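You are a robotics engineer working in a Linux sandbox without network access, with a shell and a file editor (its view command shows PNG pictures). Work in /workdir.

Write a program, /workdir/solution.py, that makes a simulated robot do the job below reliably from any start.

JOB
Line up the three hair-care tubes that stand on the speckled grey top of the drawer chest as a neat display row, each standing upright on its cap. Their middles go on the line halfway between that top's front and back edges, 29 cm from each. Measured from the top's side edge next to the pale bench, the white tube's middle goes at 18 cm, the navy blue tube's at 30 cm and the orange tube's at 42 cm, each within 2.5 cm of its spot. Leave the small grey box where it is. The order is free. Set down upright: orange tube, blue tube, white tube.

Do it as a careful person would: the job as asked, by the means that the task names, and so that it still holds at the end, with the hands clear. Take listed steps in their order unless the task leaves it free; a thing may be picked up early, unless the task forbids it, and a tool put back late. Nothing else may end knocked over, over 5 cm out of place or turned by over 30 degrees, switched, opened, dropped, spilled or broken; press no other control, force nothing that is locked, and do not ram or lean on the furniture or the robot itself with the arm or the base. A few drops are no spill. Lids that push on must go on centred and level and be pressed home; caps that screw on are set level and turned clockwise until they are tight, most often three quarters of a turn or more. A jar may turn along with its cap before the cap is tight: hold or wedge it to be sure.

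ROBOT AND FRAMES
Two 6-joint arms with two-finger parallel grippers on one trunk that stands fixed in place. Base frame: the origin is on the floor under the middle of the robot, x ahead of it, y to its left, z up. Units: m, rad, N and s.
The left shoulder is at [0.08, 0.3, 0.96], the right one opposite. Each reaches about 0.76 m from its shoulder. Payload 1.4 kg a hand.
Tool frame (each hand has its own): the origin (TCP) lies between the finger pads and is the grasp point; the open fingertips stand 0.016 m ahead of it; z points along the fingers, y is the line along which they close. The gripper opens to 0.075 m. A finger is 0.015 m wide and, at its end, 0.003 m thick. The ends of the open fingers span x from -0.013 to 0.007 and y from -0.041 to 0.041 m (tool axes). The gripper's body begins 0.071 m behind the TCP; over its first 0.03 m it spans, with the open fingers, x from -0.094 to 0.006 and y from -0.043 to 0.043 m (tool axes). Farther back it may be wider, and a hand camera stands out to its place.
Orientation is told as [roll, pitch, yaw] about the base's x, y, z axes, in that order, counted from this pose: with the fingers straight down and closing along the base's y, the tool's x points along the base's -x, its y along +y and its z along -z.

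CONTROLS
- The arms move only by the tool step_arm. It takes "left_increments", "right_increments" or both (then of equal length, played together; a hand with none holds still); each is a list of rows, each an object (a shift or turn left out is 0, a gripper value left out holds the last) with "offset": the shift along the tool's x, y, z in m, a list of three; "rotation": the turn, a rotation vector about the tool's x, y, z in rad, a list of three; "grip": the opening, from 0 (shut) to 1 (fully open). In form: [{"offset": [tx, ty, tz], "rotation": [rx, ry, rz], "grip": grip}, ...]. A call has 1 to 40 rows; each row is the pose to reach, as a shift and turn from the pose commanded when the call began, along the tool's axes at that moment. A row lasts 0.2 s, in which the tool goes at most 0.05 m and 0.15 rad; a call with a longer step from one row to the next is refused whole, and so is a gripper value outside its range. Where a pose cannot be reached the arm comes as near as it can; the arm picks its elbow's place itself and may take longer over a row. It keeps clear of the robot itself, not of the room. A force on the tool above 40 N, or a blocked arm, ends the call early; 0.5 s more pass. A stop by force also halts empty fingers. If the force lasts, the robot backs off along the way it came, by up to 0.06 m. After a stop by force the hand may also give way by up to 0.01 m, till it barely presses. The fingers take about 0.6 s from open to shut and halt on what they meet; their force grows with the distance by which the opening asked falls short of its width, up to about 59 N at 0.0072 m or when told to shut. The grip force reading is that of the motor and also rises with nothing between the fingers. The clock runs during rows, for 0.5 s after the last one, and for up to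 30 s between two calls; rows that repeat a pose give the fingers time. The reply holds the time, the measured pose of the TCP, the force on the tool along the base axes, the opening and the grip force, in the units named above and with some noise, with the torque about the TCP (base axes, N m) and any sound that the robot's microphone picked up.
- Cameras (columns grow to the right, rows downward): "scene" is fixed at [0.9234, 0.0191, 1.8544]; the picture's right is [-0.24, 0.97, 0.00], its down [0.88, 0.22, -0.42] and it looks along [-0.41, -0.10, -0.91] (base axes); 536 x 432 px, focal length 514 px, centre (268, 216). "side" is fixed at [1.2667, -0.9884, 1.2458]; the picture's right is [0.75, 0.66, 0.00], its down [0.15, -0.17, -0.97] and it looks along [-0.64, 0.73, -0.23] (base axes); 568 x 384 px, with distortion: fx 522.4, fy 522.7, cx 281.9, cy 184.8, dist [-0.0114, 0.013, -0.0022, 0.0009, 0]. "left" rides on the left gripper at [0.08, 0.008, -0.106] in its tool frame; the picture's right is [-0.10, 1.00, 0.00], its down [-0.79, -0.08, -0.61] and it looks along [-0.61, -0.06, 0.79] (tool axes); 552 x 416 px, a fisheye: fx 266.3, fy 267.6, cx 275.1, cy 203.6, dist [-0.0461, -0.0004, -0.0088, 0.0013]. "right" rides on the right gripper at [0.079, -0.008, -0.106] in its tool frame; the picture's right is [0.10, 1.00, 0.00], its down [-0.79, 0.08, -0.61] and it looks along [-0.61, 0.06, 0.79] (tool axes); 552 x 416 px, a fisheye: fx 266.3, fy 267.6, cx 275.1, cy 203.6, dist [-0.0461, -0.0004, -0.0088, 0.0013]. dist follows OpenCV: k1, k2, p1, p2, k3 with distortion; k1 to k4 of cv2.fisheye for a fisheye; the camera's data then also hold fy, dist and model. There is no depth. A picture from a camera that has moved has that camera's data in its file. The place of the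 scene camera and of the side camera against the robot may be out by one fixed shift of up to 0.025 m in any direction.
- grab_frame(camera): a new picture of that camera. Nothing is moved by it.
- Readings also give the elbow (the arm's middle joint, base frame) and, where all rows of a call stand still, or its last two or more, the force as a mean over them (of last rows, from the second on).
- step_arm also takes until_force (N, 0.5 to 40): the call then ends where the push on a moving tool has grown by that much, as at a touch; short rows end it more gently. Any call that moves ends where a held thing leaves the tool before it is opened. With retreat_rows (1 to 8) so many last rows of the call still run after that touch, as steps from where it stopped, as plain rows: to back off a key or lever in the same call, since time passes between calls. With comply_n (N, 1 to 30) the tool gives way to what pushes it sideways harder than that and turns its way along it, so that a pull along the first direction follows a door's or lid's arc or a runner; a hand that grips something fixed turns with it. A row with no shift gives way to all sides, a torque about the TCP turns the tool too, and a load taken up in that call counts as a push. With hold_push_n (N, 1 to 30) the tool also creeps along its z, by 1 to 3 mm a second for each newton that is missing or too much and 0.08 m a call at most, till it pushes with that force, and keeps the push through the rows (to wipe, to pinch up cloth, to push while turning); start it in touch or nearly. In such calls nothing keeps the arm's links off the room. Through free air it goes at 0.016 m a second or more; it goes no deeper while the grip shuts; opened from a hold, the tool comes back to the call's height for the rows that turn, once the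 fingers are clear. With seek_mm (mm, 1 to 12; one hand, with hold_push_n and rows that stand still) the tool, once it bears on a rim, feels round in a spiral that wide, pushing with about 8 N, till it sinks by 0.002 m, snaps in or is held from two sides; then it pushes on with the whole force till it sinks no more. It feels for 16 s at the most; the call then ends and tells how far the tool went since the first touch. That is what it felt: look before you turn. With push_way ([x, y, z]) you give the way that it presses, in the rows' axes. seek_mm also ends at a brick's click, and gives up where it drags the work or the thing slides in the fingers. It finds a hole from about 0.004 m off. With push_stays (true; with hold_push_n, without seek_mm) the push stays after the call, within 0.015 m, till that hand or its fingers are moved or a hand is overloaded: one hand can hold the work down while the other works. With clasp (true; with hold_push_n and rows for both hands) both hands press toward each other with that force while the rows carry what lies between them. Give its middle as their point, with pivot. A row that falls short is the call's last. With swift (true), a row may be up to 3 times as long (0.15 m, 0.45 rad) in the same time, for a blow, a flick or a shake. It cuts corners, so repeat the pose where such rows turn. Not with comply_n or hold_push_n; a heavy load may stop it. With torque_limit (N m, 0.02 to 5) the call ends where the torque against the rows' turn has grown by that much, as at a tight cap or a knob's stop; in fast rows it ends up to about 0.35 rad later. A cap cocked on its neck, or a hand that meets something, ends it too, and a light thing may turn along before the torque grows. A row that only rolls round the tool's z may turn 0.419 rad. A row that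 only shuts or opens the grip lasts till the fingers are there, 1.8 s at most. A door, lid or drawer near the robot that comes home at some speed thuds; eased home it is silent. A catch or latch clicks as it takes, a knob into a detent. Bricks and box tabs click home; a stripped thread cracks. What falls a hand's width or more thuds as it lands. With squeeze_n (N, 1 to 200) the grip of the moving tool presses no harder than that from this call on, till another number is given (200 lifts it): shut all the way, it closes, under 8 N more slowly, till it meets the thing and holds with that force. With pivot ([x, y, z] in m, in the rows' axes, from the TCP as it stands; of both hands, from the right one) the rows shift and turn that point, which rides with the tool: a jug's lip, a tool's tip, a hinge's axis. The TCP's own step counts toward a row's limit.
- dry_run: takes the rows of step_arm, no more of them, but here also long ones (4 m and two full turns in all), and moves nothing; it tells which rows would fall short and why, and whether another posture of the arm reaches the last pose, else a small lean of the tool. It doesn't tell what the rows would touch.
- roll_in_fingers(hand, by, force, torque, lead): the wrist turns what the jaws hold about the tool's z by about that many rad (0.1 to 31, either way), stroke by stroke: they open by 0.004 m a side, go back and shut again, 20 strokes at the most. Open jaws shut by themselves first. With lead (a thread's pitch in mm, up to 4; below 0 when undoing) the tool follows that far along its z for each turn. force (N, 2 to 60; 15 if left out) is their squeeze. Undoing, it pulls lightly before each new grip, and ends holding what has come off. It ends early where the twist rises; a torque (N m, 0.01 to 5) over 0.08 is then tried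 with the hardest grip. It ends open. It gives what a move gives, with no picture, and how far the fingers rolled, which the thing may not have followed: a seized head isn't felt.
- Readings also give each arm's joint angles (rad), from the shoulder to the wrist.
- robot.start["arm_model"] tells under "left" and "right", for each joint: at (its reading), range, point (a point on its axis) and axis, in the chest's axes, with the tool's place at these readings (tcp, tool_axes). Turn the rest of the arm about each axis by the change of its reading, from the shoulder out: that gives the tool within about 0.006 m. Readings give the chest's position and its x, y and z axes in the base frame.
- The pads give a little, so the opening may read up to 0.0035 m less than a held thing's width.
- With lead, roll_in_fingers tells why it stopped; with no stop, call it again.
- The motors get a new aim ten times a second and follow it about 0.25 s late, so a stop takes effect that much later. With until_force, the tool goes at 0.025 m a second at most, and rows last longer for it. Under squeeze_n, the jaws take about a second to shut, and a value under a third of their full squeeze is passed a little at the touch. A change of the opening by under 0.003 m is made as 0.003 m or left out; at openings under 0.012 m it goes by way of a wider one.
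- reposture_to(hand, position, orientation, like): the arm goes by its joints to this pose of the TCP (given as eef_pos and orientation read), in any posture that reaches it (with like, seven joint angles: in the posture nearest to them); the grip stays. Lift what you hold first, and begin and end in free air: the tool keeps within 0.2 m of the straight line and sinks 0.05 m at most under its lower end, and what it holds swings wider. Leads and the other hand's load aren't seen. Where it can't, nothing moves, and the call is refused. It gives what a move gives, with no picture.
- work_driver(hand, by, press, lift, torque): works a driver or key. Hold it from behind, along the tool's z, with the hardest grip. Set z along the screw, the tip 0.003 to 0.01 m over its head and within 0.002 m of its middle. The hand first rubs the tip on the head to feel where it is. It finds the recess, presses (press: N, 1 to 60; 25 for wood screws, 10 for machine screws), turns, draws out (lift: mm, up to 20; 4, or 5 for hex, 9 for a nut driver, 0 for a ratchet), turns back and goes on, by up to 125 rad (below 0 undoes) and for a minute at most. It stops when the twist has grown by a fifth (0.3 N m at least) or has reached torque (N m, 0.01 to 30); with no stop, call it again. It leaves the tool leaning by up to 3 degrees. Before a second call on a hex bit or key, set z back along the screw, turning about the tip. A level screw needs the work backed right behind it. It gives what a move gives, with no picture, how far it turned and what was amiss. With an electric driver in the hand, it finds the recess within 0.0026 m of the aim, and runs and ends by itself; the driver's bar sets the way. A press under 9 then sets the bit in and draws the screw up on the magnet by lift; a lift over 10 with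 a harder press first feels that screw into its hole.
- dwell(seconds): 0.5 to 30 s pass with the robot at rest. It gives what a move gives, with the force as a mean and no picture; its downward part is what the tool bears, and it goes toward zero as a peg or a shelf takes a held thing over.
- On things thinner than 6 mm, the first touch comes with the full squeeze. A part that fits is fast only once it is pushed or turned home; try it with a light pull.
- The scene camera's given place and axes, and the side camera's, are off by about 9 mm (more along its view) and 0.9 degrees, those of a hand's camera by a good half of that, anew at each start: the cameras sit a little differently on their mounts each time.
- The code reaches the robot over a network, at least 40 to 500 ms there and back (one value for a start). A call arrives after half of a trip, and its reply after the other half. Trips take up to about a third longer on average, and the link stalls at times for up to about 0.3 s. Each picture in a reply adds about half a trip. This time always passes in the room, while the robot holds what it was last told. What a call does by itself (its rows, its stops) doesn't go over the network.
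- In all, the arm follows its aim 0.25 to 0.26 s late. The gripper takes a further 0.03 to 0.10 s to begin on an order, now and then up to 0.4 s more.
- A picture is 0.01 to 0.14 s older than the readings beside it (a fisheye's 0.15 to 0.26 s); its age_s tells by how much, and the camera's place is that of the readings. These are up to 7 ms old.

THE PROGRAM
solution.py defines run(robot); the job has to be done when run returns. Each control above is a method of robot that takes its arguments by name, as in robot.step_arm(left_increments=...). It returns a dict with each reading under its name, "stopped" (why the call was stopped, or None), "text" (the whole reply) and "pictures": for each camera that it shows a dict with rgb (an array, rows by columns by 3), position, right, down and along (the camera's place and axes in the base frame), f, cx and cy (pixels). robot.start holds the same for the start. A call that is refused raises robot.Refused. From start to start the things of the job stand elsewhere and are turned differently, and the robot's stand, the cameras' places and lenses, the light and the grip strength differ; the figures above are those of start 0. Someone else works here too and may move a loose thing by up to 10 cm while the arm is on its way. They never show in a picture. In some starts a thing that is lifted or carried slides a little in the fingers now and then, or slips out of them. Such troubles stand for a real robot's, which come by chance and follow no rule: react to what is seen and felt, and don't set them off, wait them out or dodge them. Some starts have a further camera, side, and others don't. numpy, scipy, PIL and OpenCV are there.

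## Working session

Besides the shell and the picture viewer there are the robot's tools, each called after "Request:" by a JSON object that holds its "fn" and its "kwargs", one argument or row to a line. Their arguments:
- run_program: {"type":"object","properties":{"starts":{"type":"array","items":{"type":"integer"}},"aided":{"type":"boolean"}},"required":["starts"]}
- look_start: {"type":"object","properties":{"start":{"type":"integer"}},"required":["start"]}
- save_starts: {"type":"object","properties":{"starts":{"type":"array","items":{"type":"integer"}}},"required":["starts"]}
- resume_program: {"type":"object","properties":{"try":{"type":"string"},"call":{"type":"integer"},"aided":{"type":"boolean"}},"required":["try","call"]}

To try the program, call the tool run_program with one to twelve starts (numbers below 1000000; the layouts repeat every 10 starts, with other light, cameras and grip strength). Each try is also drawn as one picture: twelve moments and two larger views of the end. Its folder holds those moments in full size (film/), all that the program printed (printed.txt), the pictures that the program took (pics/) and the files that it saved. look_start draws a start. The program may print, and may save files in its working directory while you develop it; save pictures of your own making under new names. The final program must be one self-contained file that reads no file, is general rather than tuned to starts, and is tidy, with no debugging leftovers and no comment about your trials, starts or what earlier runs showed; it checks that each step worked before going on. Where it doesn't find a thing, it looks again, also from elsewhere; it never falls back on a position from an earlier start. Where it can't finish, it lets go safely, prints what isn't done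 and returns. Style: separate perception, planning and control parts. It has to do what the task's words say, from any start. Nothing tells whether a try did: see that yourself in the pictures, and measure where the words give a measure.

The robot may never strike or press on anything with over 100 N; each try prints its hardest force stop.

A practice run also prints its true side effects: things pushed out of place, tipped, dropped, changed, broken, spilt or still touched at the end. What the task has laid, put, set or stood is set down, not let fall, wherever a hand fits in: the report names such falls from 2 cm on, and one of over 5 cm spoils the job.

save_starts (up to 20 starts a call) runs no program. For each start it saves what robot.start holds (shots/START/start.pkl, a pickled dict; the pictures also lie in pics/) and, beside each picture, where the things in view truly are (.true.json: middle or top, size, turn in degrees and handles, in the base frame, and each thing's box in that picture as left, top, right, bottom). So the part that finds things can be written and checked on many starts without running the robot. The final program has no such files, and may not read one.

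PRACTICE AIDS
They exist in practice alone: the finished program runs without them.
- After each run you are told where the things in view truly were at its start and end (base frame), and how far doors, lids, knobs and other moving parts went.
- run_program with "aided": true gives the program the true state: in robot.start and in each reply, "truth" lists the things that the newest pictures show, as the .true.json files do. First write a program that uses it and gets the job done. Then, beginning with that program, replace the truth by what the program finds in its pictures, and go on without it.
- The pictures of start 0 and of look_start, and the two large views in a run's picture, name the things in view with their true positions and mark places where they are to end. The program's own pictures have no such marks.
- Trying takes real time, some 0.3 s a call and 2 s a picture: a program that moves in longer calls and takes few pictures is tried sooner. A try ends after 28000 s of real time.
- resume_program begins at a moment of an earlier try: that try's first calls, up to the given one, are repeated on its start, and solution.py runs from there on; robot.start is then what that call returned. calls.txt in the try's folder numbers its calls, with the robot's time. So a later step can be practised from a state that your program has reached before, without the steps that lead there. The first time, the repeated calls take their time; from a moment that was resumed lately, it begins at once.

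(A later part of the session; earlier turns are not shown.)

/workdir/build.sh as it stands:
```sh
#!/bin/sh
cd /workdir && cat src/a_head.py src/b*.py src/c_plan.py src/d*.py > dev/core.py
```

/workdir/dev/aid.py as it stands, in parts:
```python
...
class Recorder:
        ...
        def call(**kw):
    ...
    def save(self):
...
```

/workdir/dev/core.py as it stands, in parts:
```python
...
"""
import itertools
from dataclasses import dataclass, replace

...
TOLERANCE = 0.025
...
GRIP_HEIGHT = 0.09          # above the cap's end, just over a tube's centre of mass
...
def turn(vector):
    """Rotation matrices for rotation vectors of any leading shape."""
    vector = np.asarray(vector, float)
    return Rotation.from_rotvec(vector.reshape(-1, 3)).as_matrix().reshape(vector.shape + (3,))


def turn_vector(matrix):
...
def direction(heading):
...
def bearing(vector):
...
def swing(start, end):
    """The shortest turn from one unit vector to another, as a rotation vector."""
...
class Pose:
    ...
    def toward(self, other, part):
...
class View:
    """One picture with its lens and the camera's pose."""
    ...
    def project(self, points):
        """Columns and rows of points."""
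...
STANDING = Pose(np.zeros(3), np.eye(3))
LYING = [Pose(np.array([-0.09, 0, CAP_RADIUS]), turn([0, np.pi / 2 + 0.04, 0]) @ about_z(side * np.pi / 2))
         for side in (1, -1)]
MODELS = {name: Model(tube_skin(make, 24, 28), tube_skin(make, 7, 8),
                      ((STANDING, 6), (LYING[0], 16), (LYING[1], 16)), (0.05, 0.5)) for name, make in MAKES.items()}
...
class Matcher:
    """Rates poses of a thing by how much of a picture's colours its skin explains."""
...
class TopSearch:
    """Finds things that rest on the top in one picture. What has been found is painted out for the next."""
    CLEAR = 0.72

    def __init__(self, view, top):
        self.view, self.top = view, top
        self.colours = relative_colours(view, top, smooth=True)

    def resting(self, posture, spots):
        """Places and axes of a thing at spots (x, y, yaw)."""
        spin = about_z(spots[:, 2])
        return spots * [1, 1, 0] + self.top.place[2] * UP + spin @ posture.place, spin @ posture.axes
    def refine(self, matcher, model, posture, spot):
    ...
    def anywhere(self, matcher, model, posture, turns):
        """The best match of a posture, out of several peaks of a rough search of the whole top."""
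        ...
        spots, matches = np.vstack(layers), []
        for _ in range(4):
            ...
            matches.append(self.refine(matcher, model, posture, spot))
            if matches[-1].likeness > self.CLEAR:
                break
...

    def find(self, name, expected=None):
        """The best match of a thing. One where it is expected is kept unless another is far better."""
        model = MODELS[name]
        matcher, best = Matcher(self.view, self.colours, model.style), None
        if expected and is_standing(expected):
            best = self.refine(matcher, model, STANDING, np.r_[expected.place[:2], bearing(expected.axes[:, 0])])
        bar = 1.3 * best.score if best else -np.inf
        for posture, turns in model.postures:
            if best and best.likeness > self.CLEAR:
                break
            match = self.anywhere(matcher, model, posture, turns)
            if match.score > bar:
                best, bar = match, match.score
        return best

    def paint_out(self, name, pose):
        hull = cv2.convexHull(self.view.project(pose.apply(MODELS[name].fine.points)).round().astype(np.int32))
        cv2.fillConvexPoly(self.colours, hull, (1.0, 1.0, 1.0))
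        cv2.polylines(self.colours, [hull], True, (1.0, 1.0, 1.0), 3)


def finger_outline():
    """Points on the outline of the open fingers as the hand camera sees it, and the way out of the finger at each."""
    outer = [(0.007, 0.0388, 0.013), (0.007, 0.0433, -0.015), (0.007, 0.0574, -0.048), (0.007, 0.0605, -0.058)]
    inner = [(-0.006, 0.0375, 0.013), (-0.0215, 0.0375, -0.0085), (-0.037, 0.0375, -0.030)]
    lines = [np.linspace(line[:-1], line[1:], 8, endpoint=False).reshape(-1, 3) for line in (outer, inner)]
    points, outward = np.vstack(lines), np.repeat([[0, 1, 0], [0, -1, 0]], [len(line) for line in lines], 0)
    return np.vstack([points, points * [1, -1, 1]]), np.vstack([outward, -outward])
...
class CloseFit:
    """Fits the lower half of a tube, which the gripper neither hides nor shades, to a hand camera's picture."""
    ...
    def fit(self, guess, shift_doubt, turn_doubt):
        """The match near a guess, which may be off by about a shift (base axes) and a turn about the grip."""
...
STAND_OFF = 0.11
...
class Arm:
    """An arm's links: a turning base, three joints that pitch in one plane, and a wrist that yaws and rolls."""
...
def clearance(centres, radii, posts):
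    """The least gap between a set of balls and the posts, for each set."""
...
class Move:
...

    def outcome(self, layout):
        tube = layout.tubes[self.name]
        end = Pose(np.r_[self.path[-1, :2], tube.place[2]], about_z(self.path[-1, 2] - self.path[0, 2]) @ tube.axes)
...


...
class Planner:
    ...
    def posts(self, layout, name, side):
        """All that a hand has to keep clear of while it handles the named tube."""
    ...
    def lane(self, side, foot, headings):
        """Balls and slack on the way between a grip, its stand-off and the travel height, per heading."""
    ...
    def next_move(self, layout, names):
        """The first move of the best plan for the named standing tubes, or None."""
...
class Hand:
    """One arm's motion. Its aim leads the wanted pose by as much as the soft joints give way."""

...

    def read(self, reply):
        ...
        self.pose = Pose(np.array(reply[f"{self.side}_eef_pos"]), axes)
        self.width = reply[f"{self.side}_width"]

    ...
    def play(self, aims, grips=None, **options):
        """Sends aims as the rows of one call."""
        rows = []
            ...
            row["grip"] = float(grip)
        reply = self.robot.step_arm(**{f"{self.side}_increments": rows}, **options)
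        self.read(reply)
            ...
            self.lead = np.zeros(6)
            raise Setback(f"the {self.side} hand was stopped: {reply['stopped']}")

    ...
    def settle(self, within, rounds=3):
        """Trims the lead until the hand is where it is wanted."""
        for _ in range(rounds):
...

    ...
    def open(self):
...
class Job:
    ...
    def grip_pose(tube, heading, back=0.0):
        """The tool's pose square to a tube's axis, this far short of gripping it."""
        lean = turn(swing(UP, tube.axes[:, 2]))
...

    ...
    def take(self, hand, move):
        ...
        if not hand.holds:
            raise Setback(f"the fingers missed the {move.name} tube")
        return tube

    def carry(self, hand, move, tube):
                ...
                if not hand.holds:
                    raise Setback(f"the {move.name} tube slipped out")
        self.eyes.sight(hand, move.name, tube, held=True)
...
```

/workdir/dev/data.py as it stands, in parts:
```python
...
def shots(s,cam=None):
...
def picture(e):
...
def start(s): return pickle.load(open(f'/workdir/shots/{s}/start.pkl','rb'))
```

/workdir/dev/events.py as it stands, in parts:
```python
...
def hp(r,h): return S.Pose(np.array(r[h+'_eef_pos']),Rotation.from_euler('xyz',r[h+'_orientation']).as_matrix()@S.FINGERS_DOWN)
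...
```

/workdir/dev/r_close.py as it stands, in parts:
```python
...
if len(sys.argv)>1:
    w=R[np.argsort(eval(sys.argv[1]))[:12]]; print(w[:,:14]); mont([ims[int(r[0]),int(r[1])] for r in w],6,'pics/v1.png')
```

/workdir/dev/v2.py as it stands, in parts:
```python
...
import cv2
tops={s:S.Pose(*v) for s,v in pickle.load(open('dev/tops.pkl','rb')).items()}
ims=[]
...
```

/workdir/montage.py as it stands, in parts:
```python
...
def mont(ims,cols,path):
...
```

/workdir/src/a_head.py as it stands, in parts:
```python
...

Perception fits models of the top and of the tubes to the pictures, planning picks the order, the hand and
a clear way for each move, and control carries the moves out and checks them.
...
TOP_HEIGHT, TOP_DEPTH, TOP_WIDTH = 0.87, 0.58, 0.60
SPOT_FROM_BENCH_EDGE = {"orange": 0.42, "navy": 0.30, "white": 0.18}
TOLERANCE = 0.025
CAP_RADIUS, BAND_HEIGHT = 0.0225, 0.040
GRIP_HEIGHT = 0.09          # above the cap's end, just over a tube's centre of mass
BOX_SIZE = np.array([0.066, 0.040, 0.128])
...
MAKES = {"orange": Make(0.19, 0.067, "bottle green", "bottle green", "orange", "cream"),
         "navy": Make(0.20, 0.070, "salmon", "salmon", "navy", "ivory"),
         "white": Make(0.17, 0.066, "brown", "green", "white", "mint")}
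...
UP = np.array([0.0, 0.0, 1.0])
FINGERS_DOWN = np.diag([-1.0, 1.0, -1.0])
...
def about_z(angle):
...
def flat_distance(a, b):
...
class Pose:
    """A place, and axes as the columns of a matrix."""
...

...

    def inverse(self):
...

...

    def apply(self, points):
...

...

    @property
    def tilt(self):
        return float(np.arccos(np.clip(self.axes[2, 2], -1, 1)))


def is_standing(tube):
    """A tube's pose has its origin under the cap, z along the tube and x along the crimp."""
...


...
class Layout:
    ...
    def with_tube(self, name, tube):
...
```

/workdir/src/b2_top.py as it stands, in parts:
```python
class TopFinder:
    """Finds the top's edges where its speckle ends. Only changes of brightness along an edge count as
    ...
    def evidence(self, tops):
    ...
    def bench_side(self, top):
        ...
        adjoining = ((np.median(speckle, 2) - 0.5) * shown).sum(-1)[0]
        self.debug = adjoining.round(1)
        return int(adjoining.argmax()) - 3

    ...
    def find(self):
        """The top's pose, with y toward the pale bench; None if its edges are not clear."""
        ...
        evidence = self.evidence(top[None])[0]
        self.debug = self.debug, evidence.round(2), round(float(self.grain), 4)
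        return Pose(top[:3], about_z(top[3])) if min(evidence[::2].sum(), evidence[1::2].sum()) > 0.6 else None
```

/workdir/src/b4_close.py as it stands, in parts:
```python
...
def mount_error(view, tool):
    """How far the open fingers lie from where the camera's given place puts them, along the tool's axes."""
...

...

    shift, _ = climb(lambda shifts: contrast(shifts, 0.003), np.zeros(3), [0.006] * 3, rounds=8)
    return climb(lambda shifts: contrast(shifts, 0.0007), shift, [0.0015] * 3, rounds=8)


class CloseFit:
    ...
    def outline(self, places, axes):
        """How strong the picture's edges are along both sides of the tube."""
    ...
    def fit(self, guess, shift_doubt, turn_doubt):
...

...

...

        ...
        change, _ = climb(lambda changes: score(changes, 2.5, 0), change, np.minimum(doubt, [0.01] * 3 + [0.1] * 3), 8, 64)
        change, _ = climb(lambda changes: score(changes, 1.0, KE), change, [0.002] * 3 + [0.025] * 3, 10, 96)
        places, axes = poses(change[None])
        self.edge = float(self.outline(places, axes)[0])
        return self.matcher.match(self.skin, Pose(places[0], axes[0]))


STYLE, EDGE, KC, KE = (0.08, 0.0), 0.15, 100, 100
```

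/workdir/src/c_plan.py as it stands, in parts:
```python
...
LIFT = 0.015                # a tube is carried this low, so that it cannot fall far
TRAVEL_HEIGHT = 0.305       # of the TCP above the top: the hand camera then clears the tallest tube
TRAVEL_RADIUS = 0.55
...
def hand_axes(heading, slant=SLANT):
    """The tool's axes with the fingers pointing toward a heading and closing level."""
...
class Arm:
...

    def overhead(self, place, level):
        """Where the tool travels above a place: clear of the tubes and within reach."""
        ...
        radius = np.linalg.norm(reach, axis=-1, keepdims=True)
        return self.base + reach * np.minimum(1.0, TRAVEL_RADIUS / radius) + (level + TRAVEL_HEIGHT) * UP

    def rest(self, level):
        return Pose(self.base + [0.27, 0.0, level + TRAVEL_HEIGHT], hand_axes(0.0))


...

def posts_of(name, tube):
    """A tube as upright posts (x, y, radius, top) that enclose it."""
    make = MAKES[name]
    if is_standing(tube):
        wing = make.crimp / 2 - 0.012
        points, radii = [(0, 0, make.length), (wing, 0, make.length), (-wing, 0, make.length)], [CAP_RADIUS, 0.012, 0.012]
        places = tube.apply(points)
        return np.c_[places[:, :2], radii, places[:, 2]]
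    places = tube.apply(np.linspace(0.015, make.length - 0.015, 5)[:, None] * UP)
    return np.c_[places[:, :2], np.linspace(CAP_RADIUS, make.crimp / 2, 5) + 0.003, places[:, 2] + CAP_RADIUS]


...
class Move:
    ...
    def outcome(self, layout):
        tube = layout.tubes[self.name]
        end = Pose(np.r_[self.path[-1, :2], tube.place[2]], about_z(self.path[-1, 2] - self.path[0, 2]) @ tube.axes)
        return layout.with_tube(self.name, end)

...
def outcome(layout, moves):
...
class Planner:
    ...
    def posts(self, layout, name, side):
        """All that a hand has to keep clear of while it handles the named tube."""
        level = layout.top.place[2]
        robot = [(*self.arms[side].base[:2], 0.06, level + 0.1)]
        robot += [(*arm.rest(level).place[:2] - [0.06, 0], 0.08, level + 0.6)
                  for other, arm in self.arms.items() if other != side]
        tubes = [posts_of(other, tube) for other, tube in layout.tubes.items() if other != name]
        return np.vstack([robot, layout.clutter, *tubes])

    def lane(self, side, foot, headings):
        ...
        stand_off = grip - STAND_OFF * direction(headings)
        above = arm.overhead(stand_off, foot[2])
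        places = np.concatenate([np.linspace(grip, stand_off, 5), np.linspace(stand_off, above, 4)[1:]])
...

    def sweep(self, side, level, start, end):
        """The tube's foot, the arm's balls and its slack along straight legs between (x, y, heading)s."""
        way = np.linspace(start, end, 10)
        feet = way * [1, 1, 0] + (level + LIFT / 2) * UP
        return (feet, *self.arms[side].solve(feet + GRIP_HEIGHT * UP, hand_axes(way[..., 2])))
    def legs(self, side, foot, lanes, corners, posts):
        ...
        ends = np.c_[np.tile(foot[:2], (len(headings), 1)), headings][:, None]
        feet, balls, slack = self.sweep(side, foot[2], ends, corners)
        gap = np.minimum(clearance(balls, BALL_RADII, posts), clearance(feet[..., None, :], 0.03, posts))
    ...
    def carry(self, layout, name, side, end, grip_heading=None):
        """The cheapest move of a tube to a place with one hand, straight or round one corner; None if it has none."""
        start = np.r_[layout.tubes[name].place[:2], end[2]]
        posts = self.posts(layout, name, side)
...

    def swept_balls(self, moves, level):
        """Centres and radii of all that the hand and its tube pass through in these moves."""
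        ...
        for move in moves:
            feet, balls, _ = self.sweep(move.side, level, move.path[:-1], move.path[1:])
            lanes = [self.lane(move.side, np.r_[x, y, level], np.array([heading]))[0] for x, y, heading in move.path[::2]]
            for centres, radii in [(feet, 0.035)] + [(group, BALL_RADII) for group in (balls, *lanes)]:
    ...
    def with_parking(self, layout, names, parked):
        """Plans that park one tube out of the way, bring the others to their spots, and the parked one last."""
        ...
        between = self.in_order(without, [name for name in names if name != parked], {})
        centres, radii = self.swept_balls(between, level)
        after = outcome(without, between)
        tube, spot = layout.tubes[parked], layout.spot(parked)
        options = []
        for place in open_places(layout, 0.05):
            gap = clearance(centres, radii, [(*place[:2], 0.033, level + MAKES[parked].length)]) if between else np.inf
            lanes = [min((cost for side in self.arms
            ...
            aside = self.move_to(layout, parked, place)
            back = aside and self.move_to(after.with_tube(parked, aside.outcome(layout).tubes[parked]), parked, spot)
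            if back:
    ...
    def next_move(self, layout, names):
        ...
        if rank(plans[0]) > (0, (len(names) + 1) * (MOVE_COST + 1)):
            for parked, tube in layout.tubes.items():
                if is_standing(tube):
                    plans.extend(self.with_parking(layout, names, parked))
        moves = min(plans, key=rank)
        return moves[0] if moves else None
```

```bash
cd /workdir && python - <<'E'
import re
def sub(p,a,b,n=1):
    s=open(p).read(); assert a in s,(p,a); open(p,'w').write(s.replace(a,b) if n==0 else s.replace(a,b,n))
p='src/a_head.py'; s=open(p).read()
s=s[:s.index('def is_standing')]+'''def tool_pose(reply, side):
    axes = Rotation.from_euler("xyz", reply[f"{side}_orientation"]).as_matrix() @ FINGERS_DOWN
    return Pose(np.array(reply[f"{side}_eef_pos"]), axes)


def is_standing(thing):
    """A thing's pose has its origin under its foot and z along its length; a tube's x runs along its crimp."""
    return thing.tilt < 0.35


@dataclass(frozen=True)
class Layout:
    """The top (y toward the pale bench), the things on it by name, and those of them that the last look showed."""
    top: Pose
    things: dict
    seen: frozenset = frozenset()

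    def spot(self, name):
        return self.top.apply([0.0, TOP_WIDTH / 2 - SPOT_FROM_BENCH_EDGE[name], 0.0])

    def miss(self, name):
        return flat_distance(self.things[name].place, self.spot(name))

    def standing_tubes(self):
        return [name for name in MAKES if name in self.things and is_standing(self.things[name])]

    def inset(self, points):
        """How far points lie inside the top's edges."""
        local = np.abs(self.top.inverse().apply(points))
        return np.minimum(TOP_DEPTH / 2 - local[..., 0], TOP_WIDTH / 2 - local[..., 1])

    def with_thing(self, name, pose):
        return replace(self, things={**self.things, name: pose})

    def without(self, name):
        return replace(self, things={other: pose for other, pose in self.things.items() if other != name})

    def shifted(self, shift):
        return Layout(self.top.shifted(shift), {name: pose.shifted(shift) for name, pose in self.things.items()}, self.seen)
'''
open(p,'w').write(s)
sub('src/b2_top.py',"        self.debug = adjoining.round(1)\n","")
sub('src/b2_top.py',"        self.debug = self.debug, evidence.round(2), round(float(self.grain), 4)\n","")
p='src/b4_close.py'
sub(p,"\n\nSTYLE, EDGE, KC, KE = (0.08, 0.0), 0.15, 100, 100\n","")
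sub(p,"STYLE)","(0.08, 0.0))"); sub(p,"/ EDGE","/ 0.12"); sub(p,"KC *","100 *"); sub(p,"1.0, KE)","1.0, 150)")
sub(p,"        self.edge = float(self.outline(places, axes)[0])\n","")
p='src/c_plan.py'
for a,b in [
("def overhead(self, place, level):","def overhead(self, place):"),
("(level + TRAVEL_HEIGHT) * UP","TRAVEL_HEIGHT * UP"),
("TRAVEL_HEIGHT = 0.305       # of the TCP above the top: the hand camera then clears the tallest tube","TRAVEL_HEIGHT = TOP_HEIGHT + 0.305      # the hand camera then clears the tallest tube"),
("""    def rest(self, level):
        return Pose(self.base + [0.27, 0.0, level + TRAVEL_HEIGHT], hand_axes(0.0))
""","""    @property
    def rest(self):
        return Pose(self.base + [0.27, 0.0, TRAVEL_HEIGHT], hand_axes(0.0))
"""),
('''def posts_of(name, tube):
    """A tube as upright posts (x, y, radius, top) that enclose it."""
    make = MAKES[name]
    if is_standing(tube):
        wing = make.crimp / 2 - 0.012
        points, radii = [(0, 0, make.length), (wing, 0, make.length), (-wing, 0, make.length)], [CAP_RADIUS, 0.012, 0.012]
        places = tube.apply(points)
        return np.c_[places[:, :2], radii, places[:, 2]]
    places = tube.apply(np.linspace(0.015, make.length - 0.015, 5)[:, None] * UP)
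    return np.c_[places[:, :2], np.linspace(CAP_RADIUS, make.crimp / 2, 5) + 0.003, places[:, 2] + CAP_RADIUS]
''','''def posts_of(name, pose):
    """A thing as upright posts (x, y, radius, top) that enclose it."""
    if name not in MAKES:
        tops, radii = pose.apply([(x * BOX_SIZE[0], 0, BOX_SIZE[2]) for x in (-0.25, 0.25)]), [0.65 * BOX_SIZE[1]] * 2
    elif is_standing(pose):
        wing, length = MAKES[name].crimp / 2 - 0.012, MAKES[name].length
        tops, radii = pose.apply([(x, 0, length) for x in (-wing, 0, wing)]), [0.012, CAP_RADIUS, 0.012]
    else:
        tops = pose.apply(np.linspace(0.015, MAKES[name].length - 0.015, 5)[:, None] * UP) + CAP_RADIUS * UP
        radii = np.linspace(CAP_RADIUS, MAKES[name].crimp / 2, 5) + 0.003
    return np.c_[tops[:, :2], radii, tops[:, 2]]
'''),
("        tube = layout.tubes[self.name]\n","        tube = layout.things[self.name]\n"),
("layout.with_tube(self.name, end)","layout.with_thing(self.name, end)"),
('''        level = layout.top.place[2]
        robot = [(*self.arms[side].base[:2], 0.06, level + 0.1)]
        robot += [(*arm.rest(level).place[:2] - [0.06, 0], 0.08, level + 0.6)
                  for other, arm in self.arms.items() if other != side]
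        tubes = [posts_of(other, tube) for other, tube in layout.tubes.items() if other != name]
        return np.vstack([robot, layout.clutter, *tubes])
''','''        robot = [(*self.arms[side].base[:2], 0.06, TOP_HEIGHT + 0.1)]
        robot += [(*arm.rest.place[:2] - [0.06, 0], 0.08, TOP_HEIGHT + 0.6) for other, arm in self.arms.items() if other != side]
        return np.vstack([robot, *(posts_of(*item) for item in layout.without(name).things.items())])
'''),
("arm.overhead(stand_off, foot[2])","arm.overhead(stand_off)"),
("def sweep(self, side, level, start, end):","def sweep(self, side, start, end):"),
("(level + LIFT / 2) * UP","(TOP_HEIGHT + LIFT / 2) * UP"),
("self.sweep(side, foot[2], ends, corners)","self.sweep(side, ends, corners)"),
("start = np.r_[layout.tubes[name].place[:2], end[2]]","start = layout.things[name].place"),
("def swept_balls(self, moves, level):","def swept_balls(self, moves):"),
("self.sweep(move.side, level, move.path[:-1]","self.sweep(move.side, move.path[:-1]"),
("np.r_[x, y, level]","np.r_[x, y, TOP_HEIGHT]"),
('''        level = layout.top.place[2]
        without = replace(layout, tubes={name: tube for name, tube in layout.tubes.items() if name != parked})
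''','''        without = layout.without(parked)
'''),
("self.swept_balls(between, level)","self.swept_balls(between)"),
("layout.tubes[parked], layout.spot","layout.things[parked], layout.spot"),
("level + MAKES[parked].length","TOP_HEIGHT + MAKES[parked].length"),
("after.with_tube(parked, aside.outcome(layout).tubes[parked])","after.with_thing(parked, aside.outcome(layout).things[parked])"),
('''            for parked, tube in layout.tubes.items():
                if is_standing(tube):
                    plans.extend(self.with_parking(layout, names, parked))
''','''            for parked in layout.standing_tubes():
                plans.extend(self.with_parking(layout, names, parked))
''')]: sub(p,a,b)
E
cat > src/b5_eyes.py <<'E'


class Eyes:
    """Takes the pictures and keeps the cameras' corrections."""
    SEEN = 0.52

    def __init__(self, robot):
        self.robot = robot
        self.scene_shift = np.zeros(3)
        self.mounts = {side: tool_pose(robot.start, side).inverse() @ View(robot.start["pictures"][side]).pose
                       for side in SIDES}
        self.mount_errors = {side: [] for side in SIDES}

    def grab(self, camera):
        return View(self.robot.grab_frame(camera=camera)["pictures"][camera])

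    def find_top(self):
        """An empty layout, or None. The top's height shows by how much the scene camera's is out."""
        top = TopFinder(self.grab("scene")).find()
        if top is None:
            return None
        self.scene_shift = (TOP_HEIGHT - top.place[2]) * UP
        return Layout(top.shifted(self.scene_shift), {})

    def register(self, layout, shift):
        """Corrects the scene camera's place, and with it the layout."""
        self.scene_shift = self.scene_shift + shift
        return layout.shifted(shift)

    def find_things(self, view, layout, ignored=None):
        search, found = TopSearch(view, layout.top), {}
        for name in MODELS:
            if name == ignored:
                search.paint_out(name, layout.things[name])
        for name in MODELS:
            match = name != ignored and search.find(name, layout.things.get(name))
            if match and match.likeness > self.SEEN:
                found[name] = match.pose
                search.paint_out(name, match.pose)
        return found

    def survey(self, layout, ignored=None):
        """The layout from a new scene picture; what does not show stays where it was last."""
        view = self.grab("scene")
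        view.pose = view.pose.shifted(self.scene_shift)
        found = self.find_things(view, layout, ignored)
        return Layout(layout.top, {**layout.things, **found}, frozenset(found))

    def fill_in(self, layout, side):
        """Adds what only a hand's camera shows, placed against the nearest thing that both cameras show."""
        found = self.find_things(self.grab(side), layout)
        for name in found.keys() - layout.seen:
            nearest = min(found.keys() & layout.seen, default=None,
                          key=lambda other: flat_distance(found[other].place, found[name].place))
            shift = layout.things[nearest].place - found[nearest].place if nearest else np.zeros(3)
            layout = replace(layout.with_thing(name, found[name].shifted(shift)), seen=layout.seen | {name})
        return layout

    def hand_view(self, side, fingers_open):
        """A hand camera's picture, its place corrected by the fingers in it, and the tool's pose at that time."""
        view = self.grab(side)
        tool = view.pose @ self.mounts[side].inverse()
        if fingers_open:
            self.mount_errors[side].append(mount_error(view, tool))
        view.pose = view.pose.shifted(-tool.axes @ np.median(self.mount_errors[side], 0))
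        return view, tool
E
python - <<'E'
def sub(p,a,b):
    s=open(p).read(); assert a in s,(p,a); open(p,'w').write(s.replace(a,b,1))
sub('/workdir/src/b4_close.py',"rounds=8)\n\n\nclass","rounds=8)[0]\n\n\nclass")
sub('/workdir/src/a_head.py','TOLERANCE = 0.025\n','TOLERANCE = 0.025\nSIDES = ("left", "right")\n')
E
./build.sh; cat > dev/t_track.py <<'E'
from data import *
import time
tops={s:S.Pose(*v) for s,v in pickle.load(open('dev/tops.pkl','rb')).items()}
R=[]
for s in map(int,sys.argv[1:]):
  E=shots(s,('scene',)); top=tops[s]; T=0
  for k,e in enumerate(E):
    v=S.View(picture(e)); t=time.time(); b=e['box']
    true={n:top@p.shifted(-e['top']) for n,p in {**e['tubes'],'box':S.Pose(np.array(b['centre'])-[0,0,.064],S.about_z(np.radians(b['yaw'])))}.items()}
    held=[n for n in e['tubes'] if 'carry' in e['tags'] and any(np.linalg.norm(hp(e['reading'],h).place-e['tubes'][n].apply([0,0,.09]))<.035 for h in S.SIDES)]
    search=S.TopSearch(v,top); o=''
    for n in held: search.paint_out(n,true[n])
    for n in S.MODELS:
        if n in held: continue
        m=search.find(n,None if k==0 else true[n].shifted([.004,-.004,0])); err=S.flat_distance(m.pose.place,true[n].place)*1e3
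        if m.likeness>.52: search.paint_out(n,m.pose)
        R.append((list(S.MODELS).index(n),err,m.likeness))
        if err>7 or m.likeness<.6 or not S.is_standing(m.pose): o+=f" {n[0]} e{err:.0f} q{m.likeness:.2f} s{m.score:.1f}{'' if S.is_standing(m.pose) else ' LYING'};"
    T+=time.time()-t
    if o: print(s,e['n'],e['tags'][-1][:5],o)
  print(s,len(E),f'{T:.0f}s',end=' | ')
R=np.array(R); print()
for c in range(4): r=R[R[:,0]==c]; print(c,np.percentile(r[:,1],[50,90,100]),np.percentile(r[:,2],[0,10,50]))
E
(python dev/t_track.py 0 1 2 3 4 5 6 7 8 9 > /tmp/a.txt &  python dev/t_track.py 10 11 12 13 14 15 16 17 18 19 > /tmp/b.txt; wait); cat /tmp/a.txt /tmp/b.txt | cut -c1-200 | head -90
```

```text
0 25 carry  w e4 q0.55 s2.7;
0 17 11s | 1 17 6s | 2 22 9s | 3 17 8s | 4 5 _run_  b e498 q0.97 s25.0;
4 17 6s | 5 17 9s | 6 56 carry  w e251 q0.59 s3.1 LYING;
6 17 42s | 7 83 carry  w e2 q0.55 s1.6;
7 90 _run_  w e2 q0.58 s1.9;
7 93 check  w e2 q0.59 s1.9;
7 95 check  w e2 q0.58 s1.9;
7 106 carry  w e2 q0.58 s1.9;
7 112 carry  w e2 q0.59 s1.9;
7 22 61s | 8 5 _run_  b e8 q0.91 s16.5;
8 7 check  b e7 q0.90 s15.6;
8 9 check  b e8 q0.91 s16.5;
8 24 carry  b e8 q0.90 s15.3;
8 31 _run_  b e8 q0.90 s15.6;
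8 34 check  b e8 q0.90 s16.0;
8 36 check  b e9 q0.91 s16.2;
8 49 carry  b e8 q0.90 s15.6;
8 53 carry  b e10 q0.91 s16.3;
8 61 _run_  b e9 q0.90 s15.8;
8 63 check  b e8 q0.91 s16.5;
8 65 check  b e9 q0.91 s16.0;
8 77 carry  b e8 q0.91 s16.1;
8 86 carry  b e8 q0.90 s16.1;
8 94 _run_  b e9 q0.90 s16.3;
8 96 _run_  b e8 q0.91 s16.5;
8 17 14s | 9 17 6s | 
0 [1.188 2.803 3.296] [0.83  0.843 0.872]
1 [2.098 4.452 4.917] [0.619 0.76  0.869]
2 [  1.792   3.002 250.624] [0.548 0.718 0.886]
3 [  2.712   6.351 498.478] [0.895 0.908 0.963]
10 26 carry  w e1 q0.59 s3.3;
10 17 12s | 11 17 7s | 12 22 13s | 13 17 7s | 14 26 carry  w e1 q0.55 s3.1;
14 17 11s | 15 17 7s | 16 17 18s | 17 22 27s | 18 17 20s | 19 28 carry  w e4 q0.38 s1.0;
19 17 12s | 
0 [1.816 2.455 3.03 ] [0.838 0.843 0.874]
1 [2.139 2.868 3.469] [0.758 0.775 0.874]
2 [1.296 2.529 4.06 ] [0.384 0.734 0.882]
3 [3.322 4.247 5.919] [0.927 0.939 0.977]
```

```bash
cd /workdir && cat > dev/v5.py <<'E'
from data import *
import cv2
tops={s:S.Pose(*v) for s,v in pickle.load(open('dev/tops.pkl','rb')).items()}
ims=[]
for s,n,name in (4,5,'box'),(6,56,'white'),(7,90,'white'):
    e=next(e for e in shots(s,('scene',)) if e['n']==n); v=S.View(picture(e)); search=S.TopSearch(v,tops[s]); im=picture(e)['rgb'].copy()
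    for o in S.MODELS:
        m=search.find(o); search.paint_out(o,m.pose)
        if o==name:
            cv2.polylines(im,[cv2.convexHull(v.project(m.pose.apply(S.MODELS[o].fine.points)).astype(np.int32))],True,(255,0,255),1); break
    ims.append(cv2.resize(im,None,fx=.8,fy=.8,interpolation=cv2.INTER_AREA))
mont(ims,3,'pics/v1.png')
E
python dev/v5.py
```

```text
(no output)
```

View /workdir/pics/v1.png

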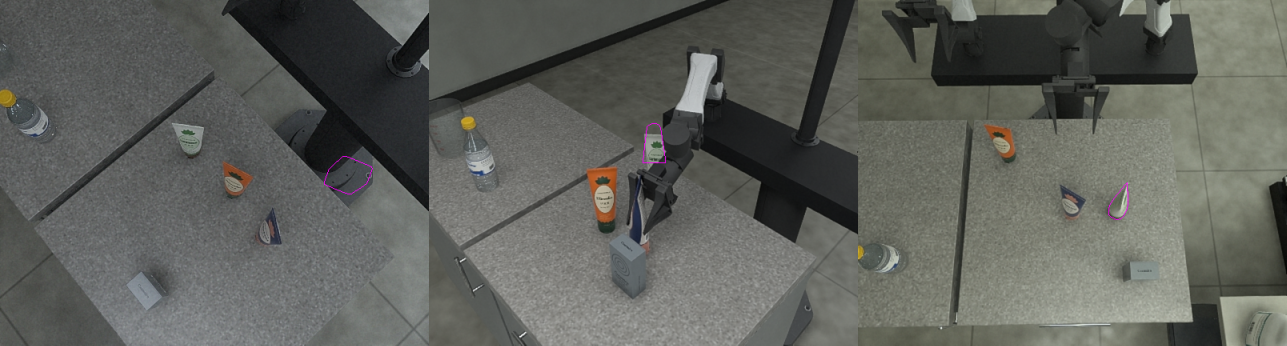

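```bash
cd /workdir && python - <<'E'
def sub(p,a,b):
    s=open(p).read(); assert a in s,(p,a); open(p,'w').write(s.replace(a,b,1))
p='src/b3_tube.py'; s=open(p).read()
s=s[:s.index('    def find(self, name, expected=None):')]+'''    def find(self, name, expected=None):
        """A thing's pose, or None. A faint match will do where the thing is expected; elsewhere it must be clear."""
        model, best = MODELS[name], None
        matcher = Matcher(self.view, self.colours if name in MAKES else self.within_top(), model.style)
        if expected and is_standing(expected):
            near = self.refine(matcher, model, STANDING, np.r_[expected.place[:2], bearing(expected.axes[:, 0])])
            best = near if near.likeness > self.FAINT else None
        for posture, turns in model.postures:
            if best and best.likeness > self.SURE:
                break
            match = self.anywhere(matcher, model, posture, turns)
            if match.likeness > self.CLEAR and (best is None or match.score > best.score):
                best = match
        return best and best.pose

    def hull(self, points):
        mask = np.zeros(self.colours.shape[:2], np.uint8)
        cv2.fillConvexPoly(mask, cv2.convexHull(self.view.project(points).round().astype(np.int32)), 1)
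        return cv2.dilate(mask, np.ones((3, 3)))[..., None] > 0

    def within_top(self):
        corners = self.top.apply([(x * TOP_DEPTH / 2, y * TOP_WIDTH / 2, 0) for x in (-1, 1) for y in (-1, 1)])
        return np.where(self.hull(corners), self.colours, 1)

    def paint_out(self, name, pose):
        self.colours = np.where(self.hull(pose.apply(MODELS[name].fine.points)), 1, self.colours)
'''
s=s.replace("    CLEAR = 0.72\n","    FAINT, CLEAR, SURE = 0.5, 0.66, 0.73\n").replace("matches[-1].likeness > self.CLEAR","matches[-1].likeness > self.SURE")
open(p,'w').write(s)
p='src/b5_eyes.py'
sub(p,'''    SEEN = 0.52
''','')
sub(p,'''        for name in MODELS:
            if name == ignored:
                search.paint_out(name, layout.things[name])
        for name in MODELS:
            match = name != ignored and search.find(name, layout.things.get(name))
            if match and match.likeness > self.SEEN:
                found[name] = match.pose
                search.paint_out(name, match.pose)
''','''        if held:
            search.paint_out(held, layout.things[held])
        for name in MODELS:
            pose = name != held and search.find(name, layout.things.get(name))
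            if pose:
                found[name] = pose
                search.paint_out(name, pose)
''')
s=open(p).read().replace('ignored','held'); open(p,'w').write(s)
E
cat > src/d_control.py <<'E'

# ----------------------------------------------------------------------------------------------------------
# Control
# ----------------------------------------------------------------------------------------------------------

SQUEEZE = 25.0
OPEN_WIDTH, HELD_WIDTH = 0.075, (0.018, 0.069)
HEADROOM = 0.015            # kept at the stand-off until the hand's camera has shown the hand's true height
LAST_LOOK = 0.042           # short of the tube's axis: the fingertips cannot touch it yet
GOOD_MISS = 0.015
MAX_ROUNDS = 24

# Leads are a shift and a turn in the arm's upright plane: outward, to the left, up.
FREE_LEAD = np.array([0.0, 0.0, 0.008, 0.0, 0.0, 0.0])
LOAD_LEAD = np.array([0.006, 0.0, 0.024, 0.0, -0.06, 0.0])
MAX_LEAD = np.array([0.04, 0.03, 0.06, 0.15, 0.18, 0.15])
IN_PLANE = np.array([1.0, 0.0, 1.0, 0.0, 1.0, 0.0])


class Setback(Exception):
    """A step did not work out; the hand is cleared, and the job goes on from a fresh look."""


class Hand:
    """One arm's motion. Its aim leads the wanted pose by as much as the soft joints give way."""

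    def __init__(self, robot, side, arm):
        self.robot, self.side, self.arm = robot, side, arm
        self.read(robot.start)
        self.aim = self.want = self.pose
        self.lead = FREE_LEAD
        self.way_out = self.pose.shifted(0.16 * UP)
        self.set_down = None

    def read(self, reply):
        self.pose, self.width = tool_pose(reply, self.side), reply[f"{self.side}_width"]

    @property
    def holds(self):
        return HELD_WIDTH[0] < self.width < HELD_WIDTH[1]

    @property
    def is_open(self):
        return self.width > OPEN_WIDTH - 0.002

    def plane(self, place):
        return about_z(bearing(place - self.arm.base))

    def error(self):
        """What is missing to the wanted pose, as a lead."""
        plane = self.plane(self.want.place)
        return np.r_[(self.want.place - self.pose.place) @ plane, turn_vector(self.want.axes @ self.pose.axes.T) @ plane]

    def trim(self, gain):
        self.lead = np.clip(self.lead + gain * self.error(), -MAX_LEAD, MAX_LEAD)

    def play(self, aims, grips=(), **options):
        """Sends aims as the rows of one call."""
        steps = [self.aim.inverse() @ aim for aim in aims]
        rows = [{"offset": step.place.tolist(), "rotation": turn_vector(step.axes).tolist()} for step in steps]
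        for row, grip in zip(rows, grips):
            row["grip"] = float(grip)
        try:
            reply = self.robot.step_arm(**{f"{self.side}_increments": rows}, **options)
        except self.robot.Refused as refusal:
            raise Setback(f"a move of the {self.side} hand was refused: {refusal}") from refusal
        self.read(reply)
        self.aim = aims[-1]
        if reply["stopped"]:
            self.aim = self.want = self.pose
            self.lead = FREE_LEAD
            raise Setback(f"the {self.side} hand was stopped: {reply['stopped']}")

    def glide(self, want, step):
        """Moves to a pose on a straight line, by at most a step in each row."""
        plane = self.plane(want.place)
        first, last = self.aim, Pose(want.place + plane @ self.lead[:3], turn(plane @ self.lead[3:]) @ want.axes)
        angle = np.linalg.norm(turn_vector(last.axes @ first.axes.T))
        count = int(max(np.linalg.norm(last.place - first.place) / step, angle / min(4 * step, 0.14))) + 1
        aims = [first.toward(last, (k + 1) / count) for k in range(count)]
        for k in range(0, count, 40):
            self.play(aims[k:k + 40])
        self.want = want

    def settle(self, within):
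        """Trims the lead until the hand is where it is wanted."""
        for _ in range(3):
            error = self.error()
            if np.linalg.norm(error[:3]) < within and np.linalg.norm(error[3:]) < 8 * within:
                return
            self.trim(0.8)
            self.glide(self.want, step=0.01)

    def travel(self, want):
        """Moves through free air. Ending far off there means that the aim was not the commanded pose."""
        self.lead = FREE_LEAD
        self.glide(want, step=0.035)
        if np.linalg.norm(self.error()[:3]) > 0.016:
            self.aim = self.pose
            self.glide(want, step=0.02)

    def shut(self):
        self.play([self.aim], [0.0], squeeze_n=SQUEEZE)

    def open(self):
        self.play([self.aim] * 4, np.linspace(np.clip(self.width / OPEN_WIDTH, 0, 1), 1, 4))

    def let_go(self):
        """Lowers what the hand has lifted onto the top, lets the top take its weight, and opens."""
        if self.set_down and self.holds:
            want, free_lead = self.set_down
            self.set_down = None
            self.glide(want, step=0.007)
            self.lead = free_lead * IN_PLANE + self.lead * (1 - IN_PLANE)
            self.glide(want, step=0.007)
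        self.set_down = None
        if not self.is_open:
            self.open()

    def clear(self):
        """Lets go, backs off and rises above all things."""
        self.let_go()
        if self.way_out:
            self.glide(self.way_out, step=0.016)
            self.way_out = None
        if self.want.place[2] < TRAVEL_HEIGHT - 0.02:
            self.travel(Pose(self.arm.overhead(self.want.place), self.want.axes))

    @property
    def rests(self):
        return np.allclose(self.want.place, self.arm.rest.place) and np.allclose(self.want.axes, self.arm.rest.axes)

    def rest(self):
        if not self.rests:
            self.travel(self.arm.rest)


def grip_pose(tube, heading, back=0.0):
    """The tool's pose square to a tube's axis, this far short of gripping it."""
    lean = turn(swing(UP, tube.axes[:, 2]))
    return Pose(tube.place + lean @ (GRIP_HEIGHT * UP - back * direction(heading)), lean @ hand_axes(heading))


def backed_off(tool):
    return tool.shifted(HEADROOM * UP - STAND_OFF * direction(bearing(tool.axes[:, 2])))


class Job:
    def __init__(self, robot):
        arms = {side: Arm(robot.start, side) for side in SIDES}
        self.hands = {side: Hand(robot, side, arm) for side, arm in arms.items()}
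        self.planner, self.eyes = Planner(arms), Eyes(robot)
        self.layout = None

    def rest_hands(self):
        for hand in self.hands.values():
            hand.rest()

    def look(self):
        """Renews the layout. What does not show is looked for with the hands at rest, then with their cameras."""
        if self.layout is None:
            self.rest_hands()
            self.layout = self.eyes.find_top()
        if self.layout is None:
            raise Setback("the top's edges do not show")
        self.layout = self.eyes.survey(self.layout)
        if not self.layout.seen >= MAKES.keys():
            self.rest_hands()
            self.layout = self.eyes.survey(self.layout)
        for hand in self.hands.values():
            if not self.layout.seen >= MAKES.keys():
                place = hand.arm.rest.place
                hand.travel(Pose(place, hand_axes(bearing(self.layout.top.place - place), slant=0.5)))
                self.layout = self.eyes.fill_in(self.layout, hand.side)
                hand.rest()

    def check_unmoved(self, held=None):
        fresh = self.eyes.survey(self.layout, held)
        for name in fresh.seen:
            known = self.layout.things.get(name)
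            if known is None or flat_distance(fresh.things[name].place, known.place) > 0.02:
                self.layout = fresh
                raise Setback(f"the {name} thing is not where it was")

    def sight(self, hand, name, guess, shift_doubt, turn_doubt):
        """Where a tube is in the terms of a hand's own readings, from that hand's camera."""
        view, hand.pose = self.eyes.hand_view(hand.side, hand.is_open)
        match = CloseFit(view, self.layout.top, name).fit(guess, shift_doubt, turn_doubt)
        if match.likeness < 0.6:
            raise Setback(f"the {name} tube is not in front of the {hand.side} hand")
        return match.pose

    def approach(self, hand, move):
        """Brings the open hand down behind a tube; gives the tube as sighted, and the move made true to it."""
        name, heading = move.name, move.path[0, 2]
        planned = self.layout.things[name]
        stand_off = backed_off(grip_pose(planned, heading))
        hand.travel(Pose(hand.arm.overhead(stand_off.place), stand_off.axes))
        self.check_unmoved()
        hand.glide(stand_off, step=0.025)
        hand.way_out = stand_off
        self.check_unmoved()
        tube = self.sight(hand, name, planned, [0.02, 0.02, 0.015], [0.06, 0.06, 0.1])
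        shift = (tube.place - planned.place) * [1, 1, 0]
        self.layout = self.eyes.register(self.layout, shift)
        move = self.planner.carry(self.layout, name, hand.side, np.r_[move.path[-1, :2], TOP_HEIGHT] + shift, heading)
        if move is None:
            raise Setback(f"the {name} tube has no clear way from here")
        return tube, move

    def take(self, hand, move, tube):
        """Closes in on a tube, looking and lining up anew at each step, and grips it."""
        heading = move.path[0, 2]
        for back in LAST_LOOK, 0.0:
            hand.glide(grip_pose(tube, heading, back), step=0.014)
            hand.way_out = backed_off(grip_pose(tube, heading))
            hand.trim(0.4 * IN_PLANE)
            tube = self.sight(hand, move.name, tube, [0.007] * 3, [0.04, 0.04, 0.08])
            hand.glide(grip_pose(tube, heading, back), step=0.01)
            hand.settle(0.004)
        hand.shut()
        if not hand.holds:
            raise Setback(f"the fingers missed the {move.name} tube")
        return tube

    def carry(self, hand, move, tube):
        """Carries the gripped tube low along the move's path, allowing for how it sits in the fingers."""
        free_lead, in_hand = hand.lead, hand.pose.inverse() @ tube
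        width = None

        def tool_at(point, height):
            change = point - move.path[0]
            return Pose(tube.place + np.r_[change[:2], height], about_z(change[2]) @ tube.axes) @ in_hand.inverse()

        def hover(point):
            hand.set_down = tool_at(point, -0.003), free_lead
            hand.glide(tool_at(point, LIFT), step=0.015)
            hand.way_out = backed_off(hand.set_down[0])
            if not hand.holds:
                raise Setback(f"the {move.name} tube slipped out")

        def sit_anew():
            seen = self.sight(hand, move.name, hand.pose @ in_hand, [0.004, 0.004, 0.008], [0.06] * 3)
            return hand.pose.inverse() @ seen, hand.width

        hand.lead = free_lead * IN_PLANE + LOAD_LEAD
        hover(move.path[0])
        hand.settle(0.005)
        self.check_unmoved(held=move.name)
        for point in move.waypoints():
            if width is None or abs(hand.width - width) > 0.001:
                in_hand, width = sit_anew()
            hover(point)
            hand.trim(0.6 * IN_PLANE)
            self.layout = replace(move, path=np.array([move.path[0], point])).outcome(start) if False else self.layout
        in_hand, width = sit_anew()
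        hover(move.path[-1])
        hand.settle(0.004)
        hand.let_go()
        self.layout = move.outcome(self.layout)

    def step(self):
        """Makes the next move, if any is left to make."""
        for hand in self.hands.values():
            hand.clear()
        self.look()
        names = [name for name in self.layout.standing_tubes() if name in self.layout.seen and self.layout.miss(name) > GOOD_MISS]
        move = self.planner.next_move(self.layout, names) if names else None
        if move is None:
            was_resting = all(hand.rests for hand in self.hands.values())
            self.rest_hands()
            return not was_resting
        for side, hand in self.hands.items():
            if side != move.side:
                hand.rest()
        hand = self.hands[move.side]
        tube, move = self.approach(hand, move)
        self.carry(hand, move, self.take(hand, move, tube))
        return True

    def report(self):
        for name in MAKES:
            if self.layout is None or name not in self.layout.seen:
                print(f"Not done: the {name} tube was not found.")
            elif name not in self.layout.standing_tubes():
                print(f"Not done: the {name} tube is not standing.")
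            else:
                miss = self.layout.miss(name)
                print(f"{'Done' if miss < TOLERANCE else 'Not done'}: the {name} tube stands {1000 * miss:.0f} mm from its spot.")

    def do(self):
        for _ in range(MAX_ROUNDS):
            try:
                if not self.step():
                    break
            except Setback as setback:
                print(f"Setback: {setback}.")
        for hand in self.hands.values():
            with suppress(Setback):
                hand.clear()
        self.report()


def run(robot):
    Job(robot).do()
E
python - <<'E'
def sub(p,a,b):
    s=open(p).read(); assert a in s,(p,a); open(p,'w').write(s.replace(a,b,1))
sub('/workdir/src/d_control.py',"            self.layout = replace(move, path=np.array([move.path[0], point])).outcome(start) if False else self.layout\n","")
sub('/workdir/src/a_head.py',"import itertools\n","from contextlib import suppress\n")
sub('/workdir/src/c_plan.py',"    def outcome(self, layout):\n",'''    def waypoints(self):
        """The path beyond its start, in short stages."""
        for start, end in zip(self.path, self.path[1:]):
            count = int(np.hypot(flat_distance(start, end), 0.12 * (end[2] - start[2])) / 0.07) + 1
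            yield from np.linspace(start, end, count + 1)[1:]

    def outcome(self, layout):
''')
E
./build.sh
cat > dev/stub.py <<'E'
import sys
sys.path.insert(0,'/workdir/dev')
import core as S, aid
def run(robot):
    rec=aid.Recorder(S,robot); aid.spy(S,rec)
    try: S.run(rec)
    finally: rec.save()
E
cp dev/stub.py solution.py
cat >> dev/aid.py <<'E'
def spy(S,rec):
    """Notes what the program believes beside the trace."""
    def wrap(cls,name,note):
        f=getattr(cls,name)
        def g(self,*a,**k):
            r=f(self,*a,**k); rec.text.append('   '+note(self,r,*a,**k)); return r
        setattr(cls,name,g)
    mm=lambda v:np.round(np.array(v)*1e3).astype(int).tolist()
    wrap(S.Eyes,'survey',lambda s,r,*a,**k:'saw '+' '.join(f"{n[0]}{mm(p.place[:2]-r.top.place[:2])}{'' if n in r.seen else '?'}{'' if S.is_standing(p) else 'L'}" for n,p in r.things.items())+f' top{mm(r.top.place[:2])}')
    wrap(S.CloseFit,'fit',lambda s,r,g,*a:f"fit q{r.likeness:.2f} foot{mm(r.pose.place-[0,0,.87])} d{mm(r.pose.place-g.place)} lean{np.degrees(r.pose.axes[:2,2]).round(1).tolist()}")
    wrap(S.Job,'sight',lambda s,r,h,*a:f"in hand {mm((r.apply([0,0,.09])-h.pose.place)@S.about_z(S.bearing(h.pose.axes[:,2])))} lead{mm(h.lead)}")
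    wrap(S.Planner,'next_move',lambda s,r,*a:'plan '+(f"{r.name} {r.side} {r.path.round(3).tolist()} {r.cost:.1f}" if r else 'none'))
E
cat > dev/t_first.py <<'E'
from data import *
for s in range(10):
    st=start(s); e=shots(s,('scene',))[0]; b=e['box']
    L=S.Layout(S.Pose(e['top'],np.eye(3)),{**{n:S.Pose(np.r_[p.place[:2],.87],p.axes) for n,p in e['tubes'].items()},'box':S.Pose(np.r_[b['centre'][:2],.87],S.about_z(np.radians(b['yaw'])))})
    P=S.Planner({h:S.Arm(st,h) for h in S.SIDES}); o=f'{s} '
    for k in range(6):
        names=[n for n in S.MAKES if L.miss(n)>.015]
        if not names: break
        m=P.next_move(L,names); posts=P.posts(L,m.name,m.side); g=[]
        for x,y,h in m.path[::2]:
            balls,sl=P.lane(m.side,np.r_[x,y,.87],np.array([h])); c=S.clearance(balls,S.BALL_RADII,posts)[:,0]; g+=[c[:4].min(),c[4:].min(),sl.min()]
        feet,balls,sl=P.sweep(m.side,m.path[:-1],m.path[1:]); g+=[S.clearance(balls,S.BALL_RADII,posts).min(),S.clearance(feet[...,None,:],.03,posts).min()]
        o+=f"\n   {m.name[0]}{m.side[0]} c{m.cost:4.1f} {np.round(np.array(g)*1e3).astype(int)}"; L=m.outcome(L)
    print(o.replace('\n',' |'))
E
python dev/t_first.py
```

```text
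0  |   ol c 8.0 [41 98 84 22 35 42 24 66] |   nl c 3.4 [138 124 143  40 131  73  40  57] |   wl c 4.2 [ 55 126  62  44 135  97  37  38]
1  |   or c 5.3 [ 49  96 134  36  32  25  38  68] |   nl c 3.4 [153 142 128  44 143  58  44  57] |   wl c 4.4 [ 63  83  33  47 145  85  41  38]
2  |   or c 4.4 [ 37  67  39  69 112 138  37  38] |   wl c 3.9 [45 99 98 44 59 45 45 74] |   or c 3.6 [125 109 133 170 198  63 170 188] |   nl c 4.3 [ 91 132 136  36  83  41  36  53]
3  |   or c 9.9 [ 37  67 137  42  46  16  22  44] |   nl c 3.7 [108  93 105  43 118  55  43  50] |   wl c 4.1 [ 72 106  86  45 145  84  42  40]
4  |   ol c 4.7 [41 98 72 31 35 39 33 68] |   nl c 3.4 [142 128 140  40 129  73  40  57] |   wl c 4.3 [ 64 109  51  44 135  97  37  38]
5  |   ol c 5.7 [ 41  98 114  26  26  42  39  68] |   nl c 3.6 [ 96  85  87  40 118  73  40  51] |   wl c 4.1 [106 138 106  44 135  97  41  41]
6  |   or c10.8 [ 43  82 135  47  43  13  18  39] |   nr c 5.6 [130 128  97  32  63  30  32  26] |   wl c 4.2 [ 82  99  73  49 135  60  38  36]
7  |   ol c 4.3 [ 41  98 145  69  92  79  38  46] |   wl c 3.9 [ 83 132 115  40  55  72  54 104] |   nl c 4.2 [ 83 105 127  42  95  38  39  53] |   or c 3.6 [ 90  81  78  41 112  92  41  59]
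8  |   or c 3.8 [ 49  96 132  36  39  74  39  68] |   nl c 3.4 [117 140 130  40 127  73  40  57] |   wl c 4.5 [ 82  89  38  42 135  97  37  38]
9  |   ol c 5.3 [41 98 83 31 35 27 33 68] |   nl c 3.4 [145 143 126  40 129  56  40  57] |   wl c 4.3 [ 65 145  49  44 124  76  43  56]
```

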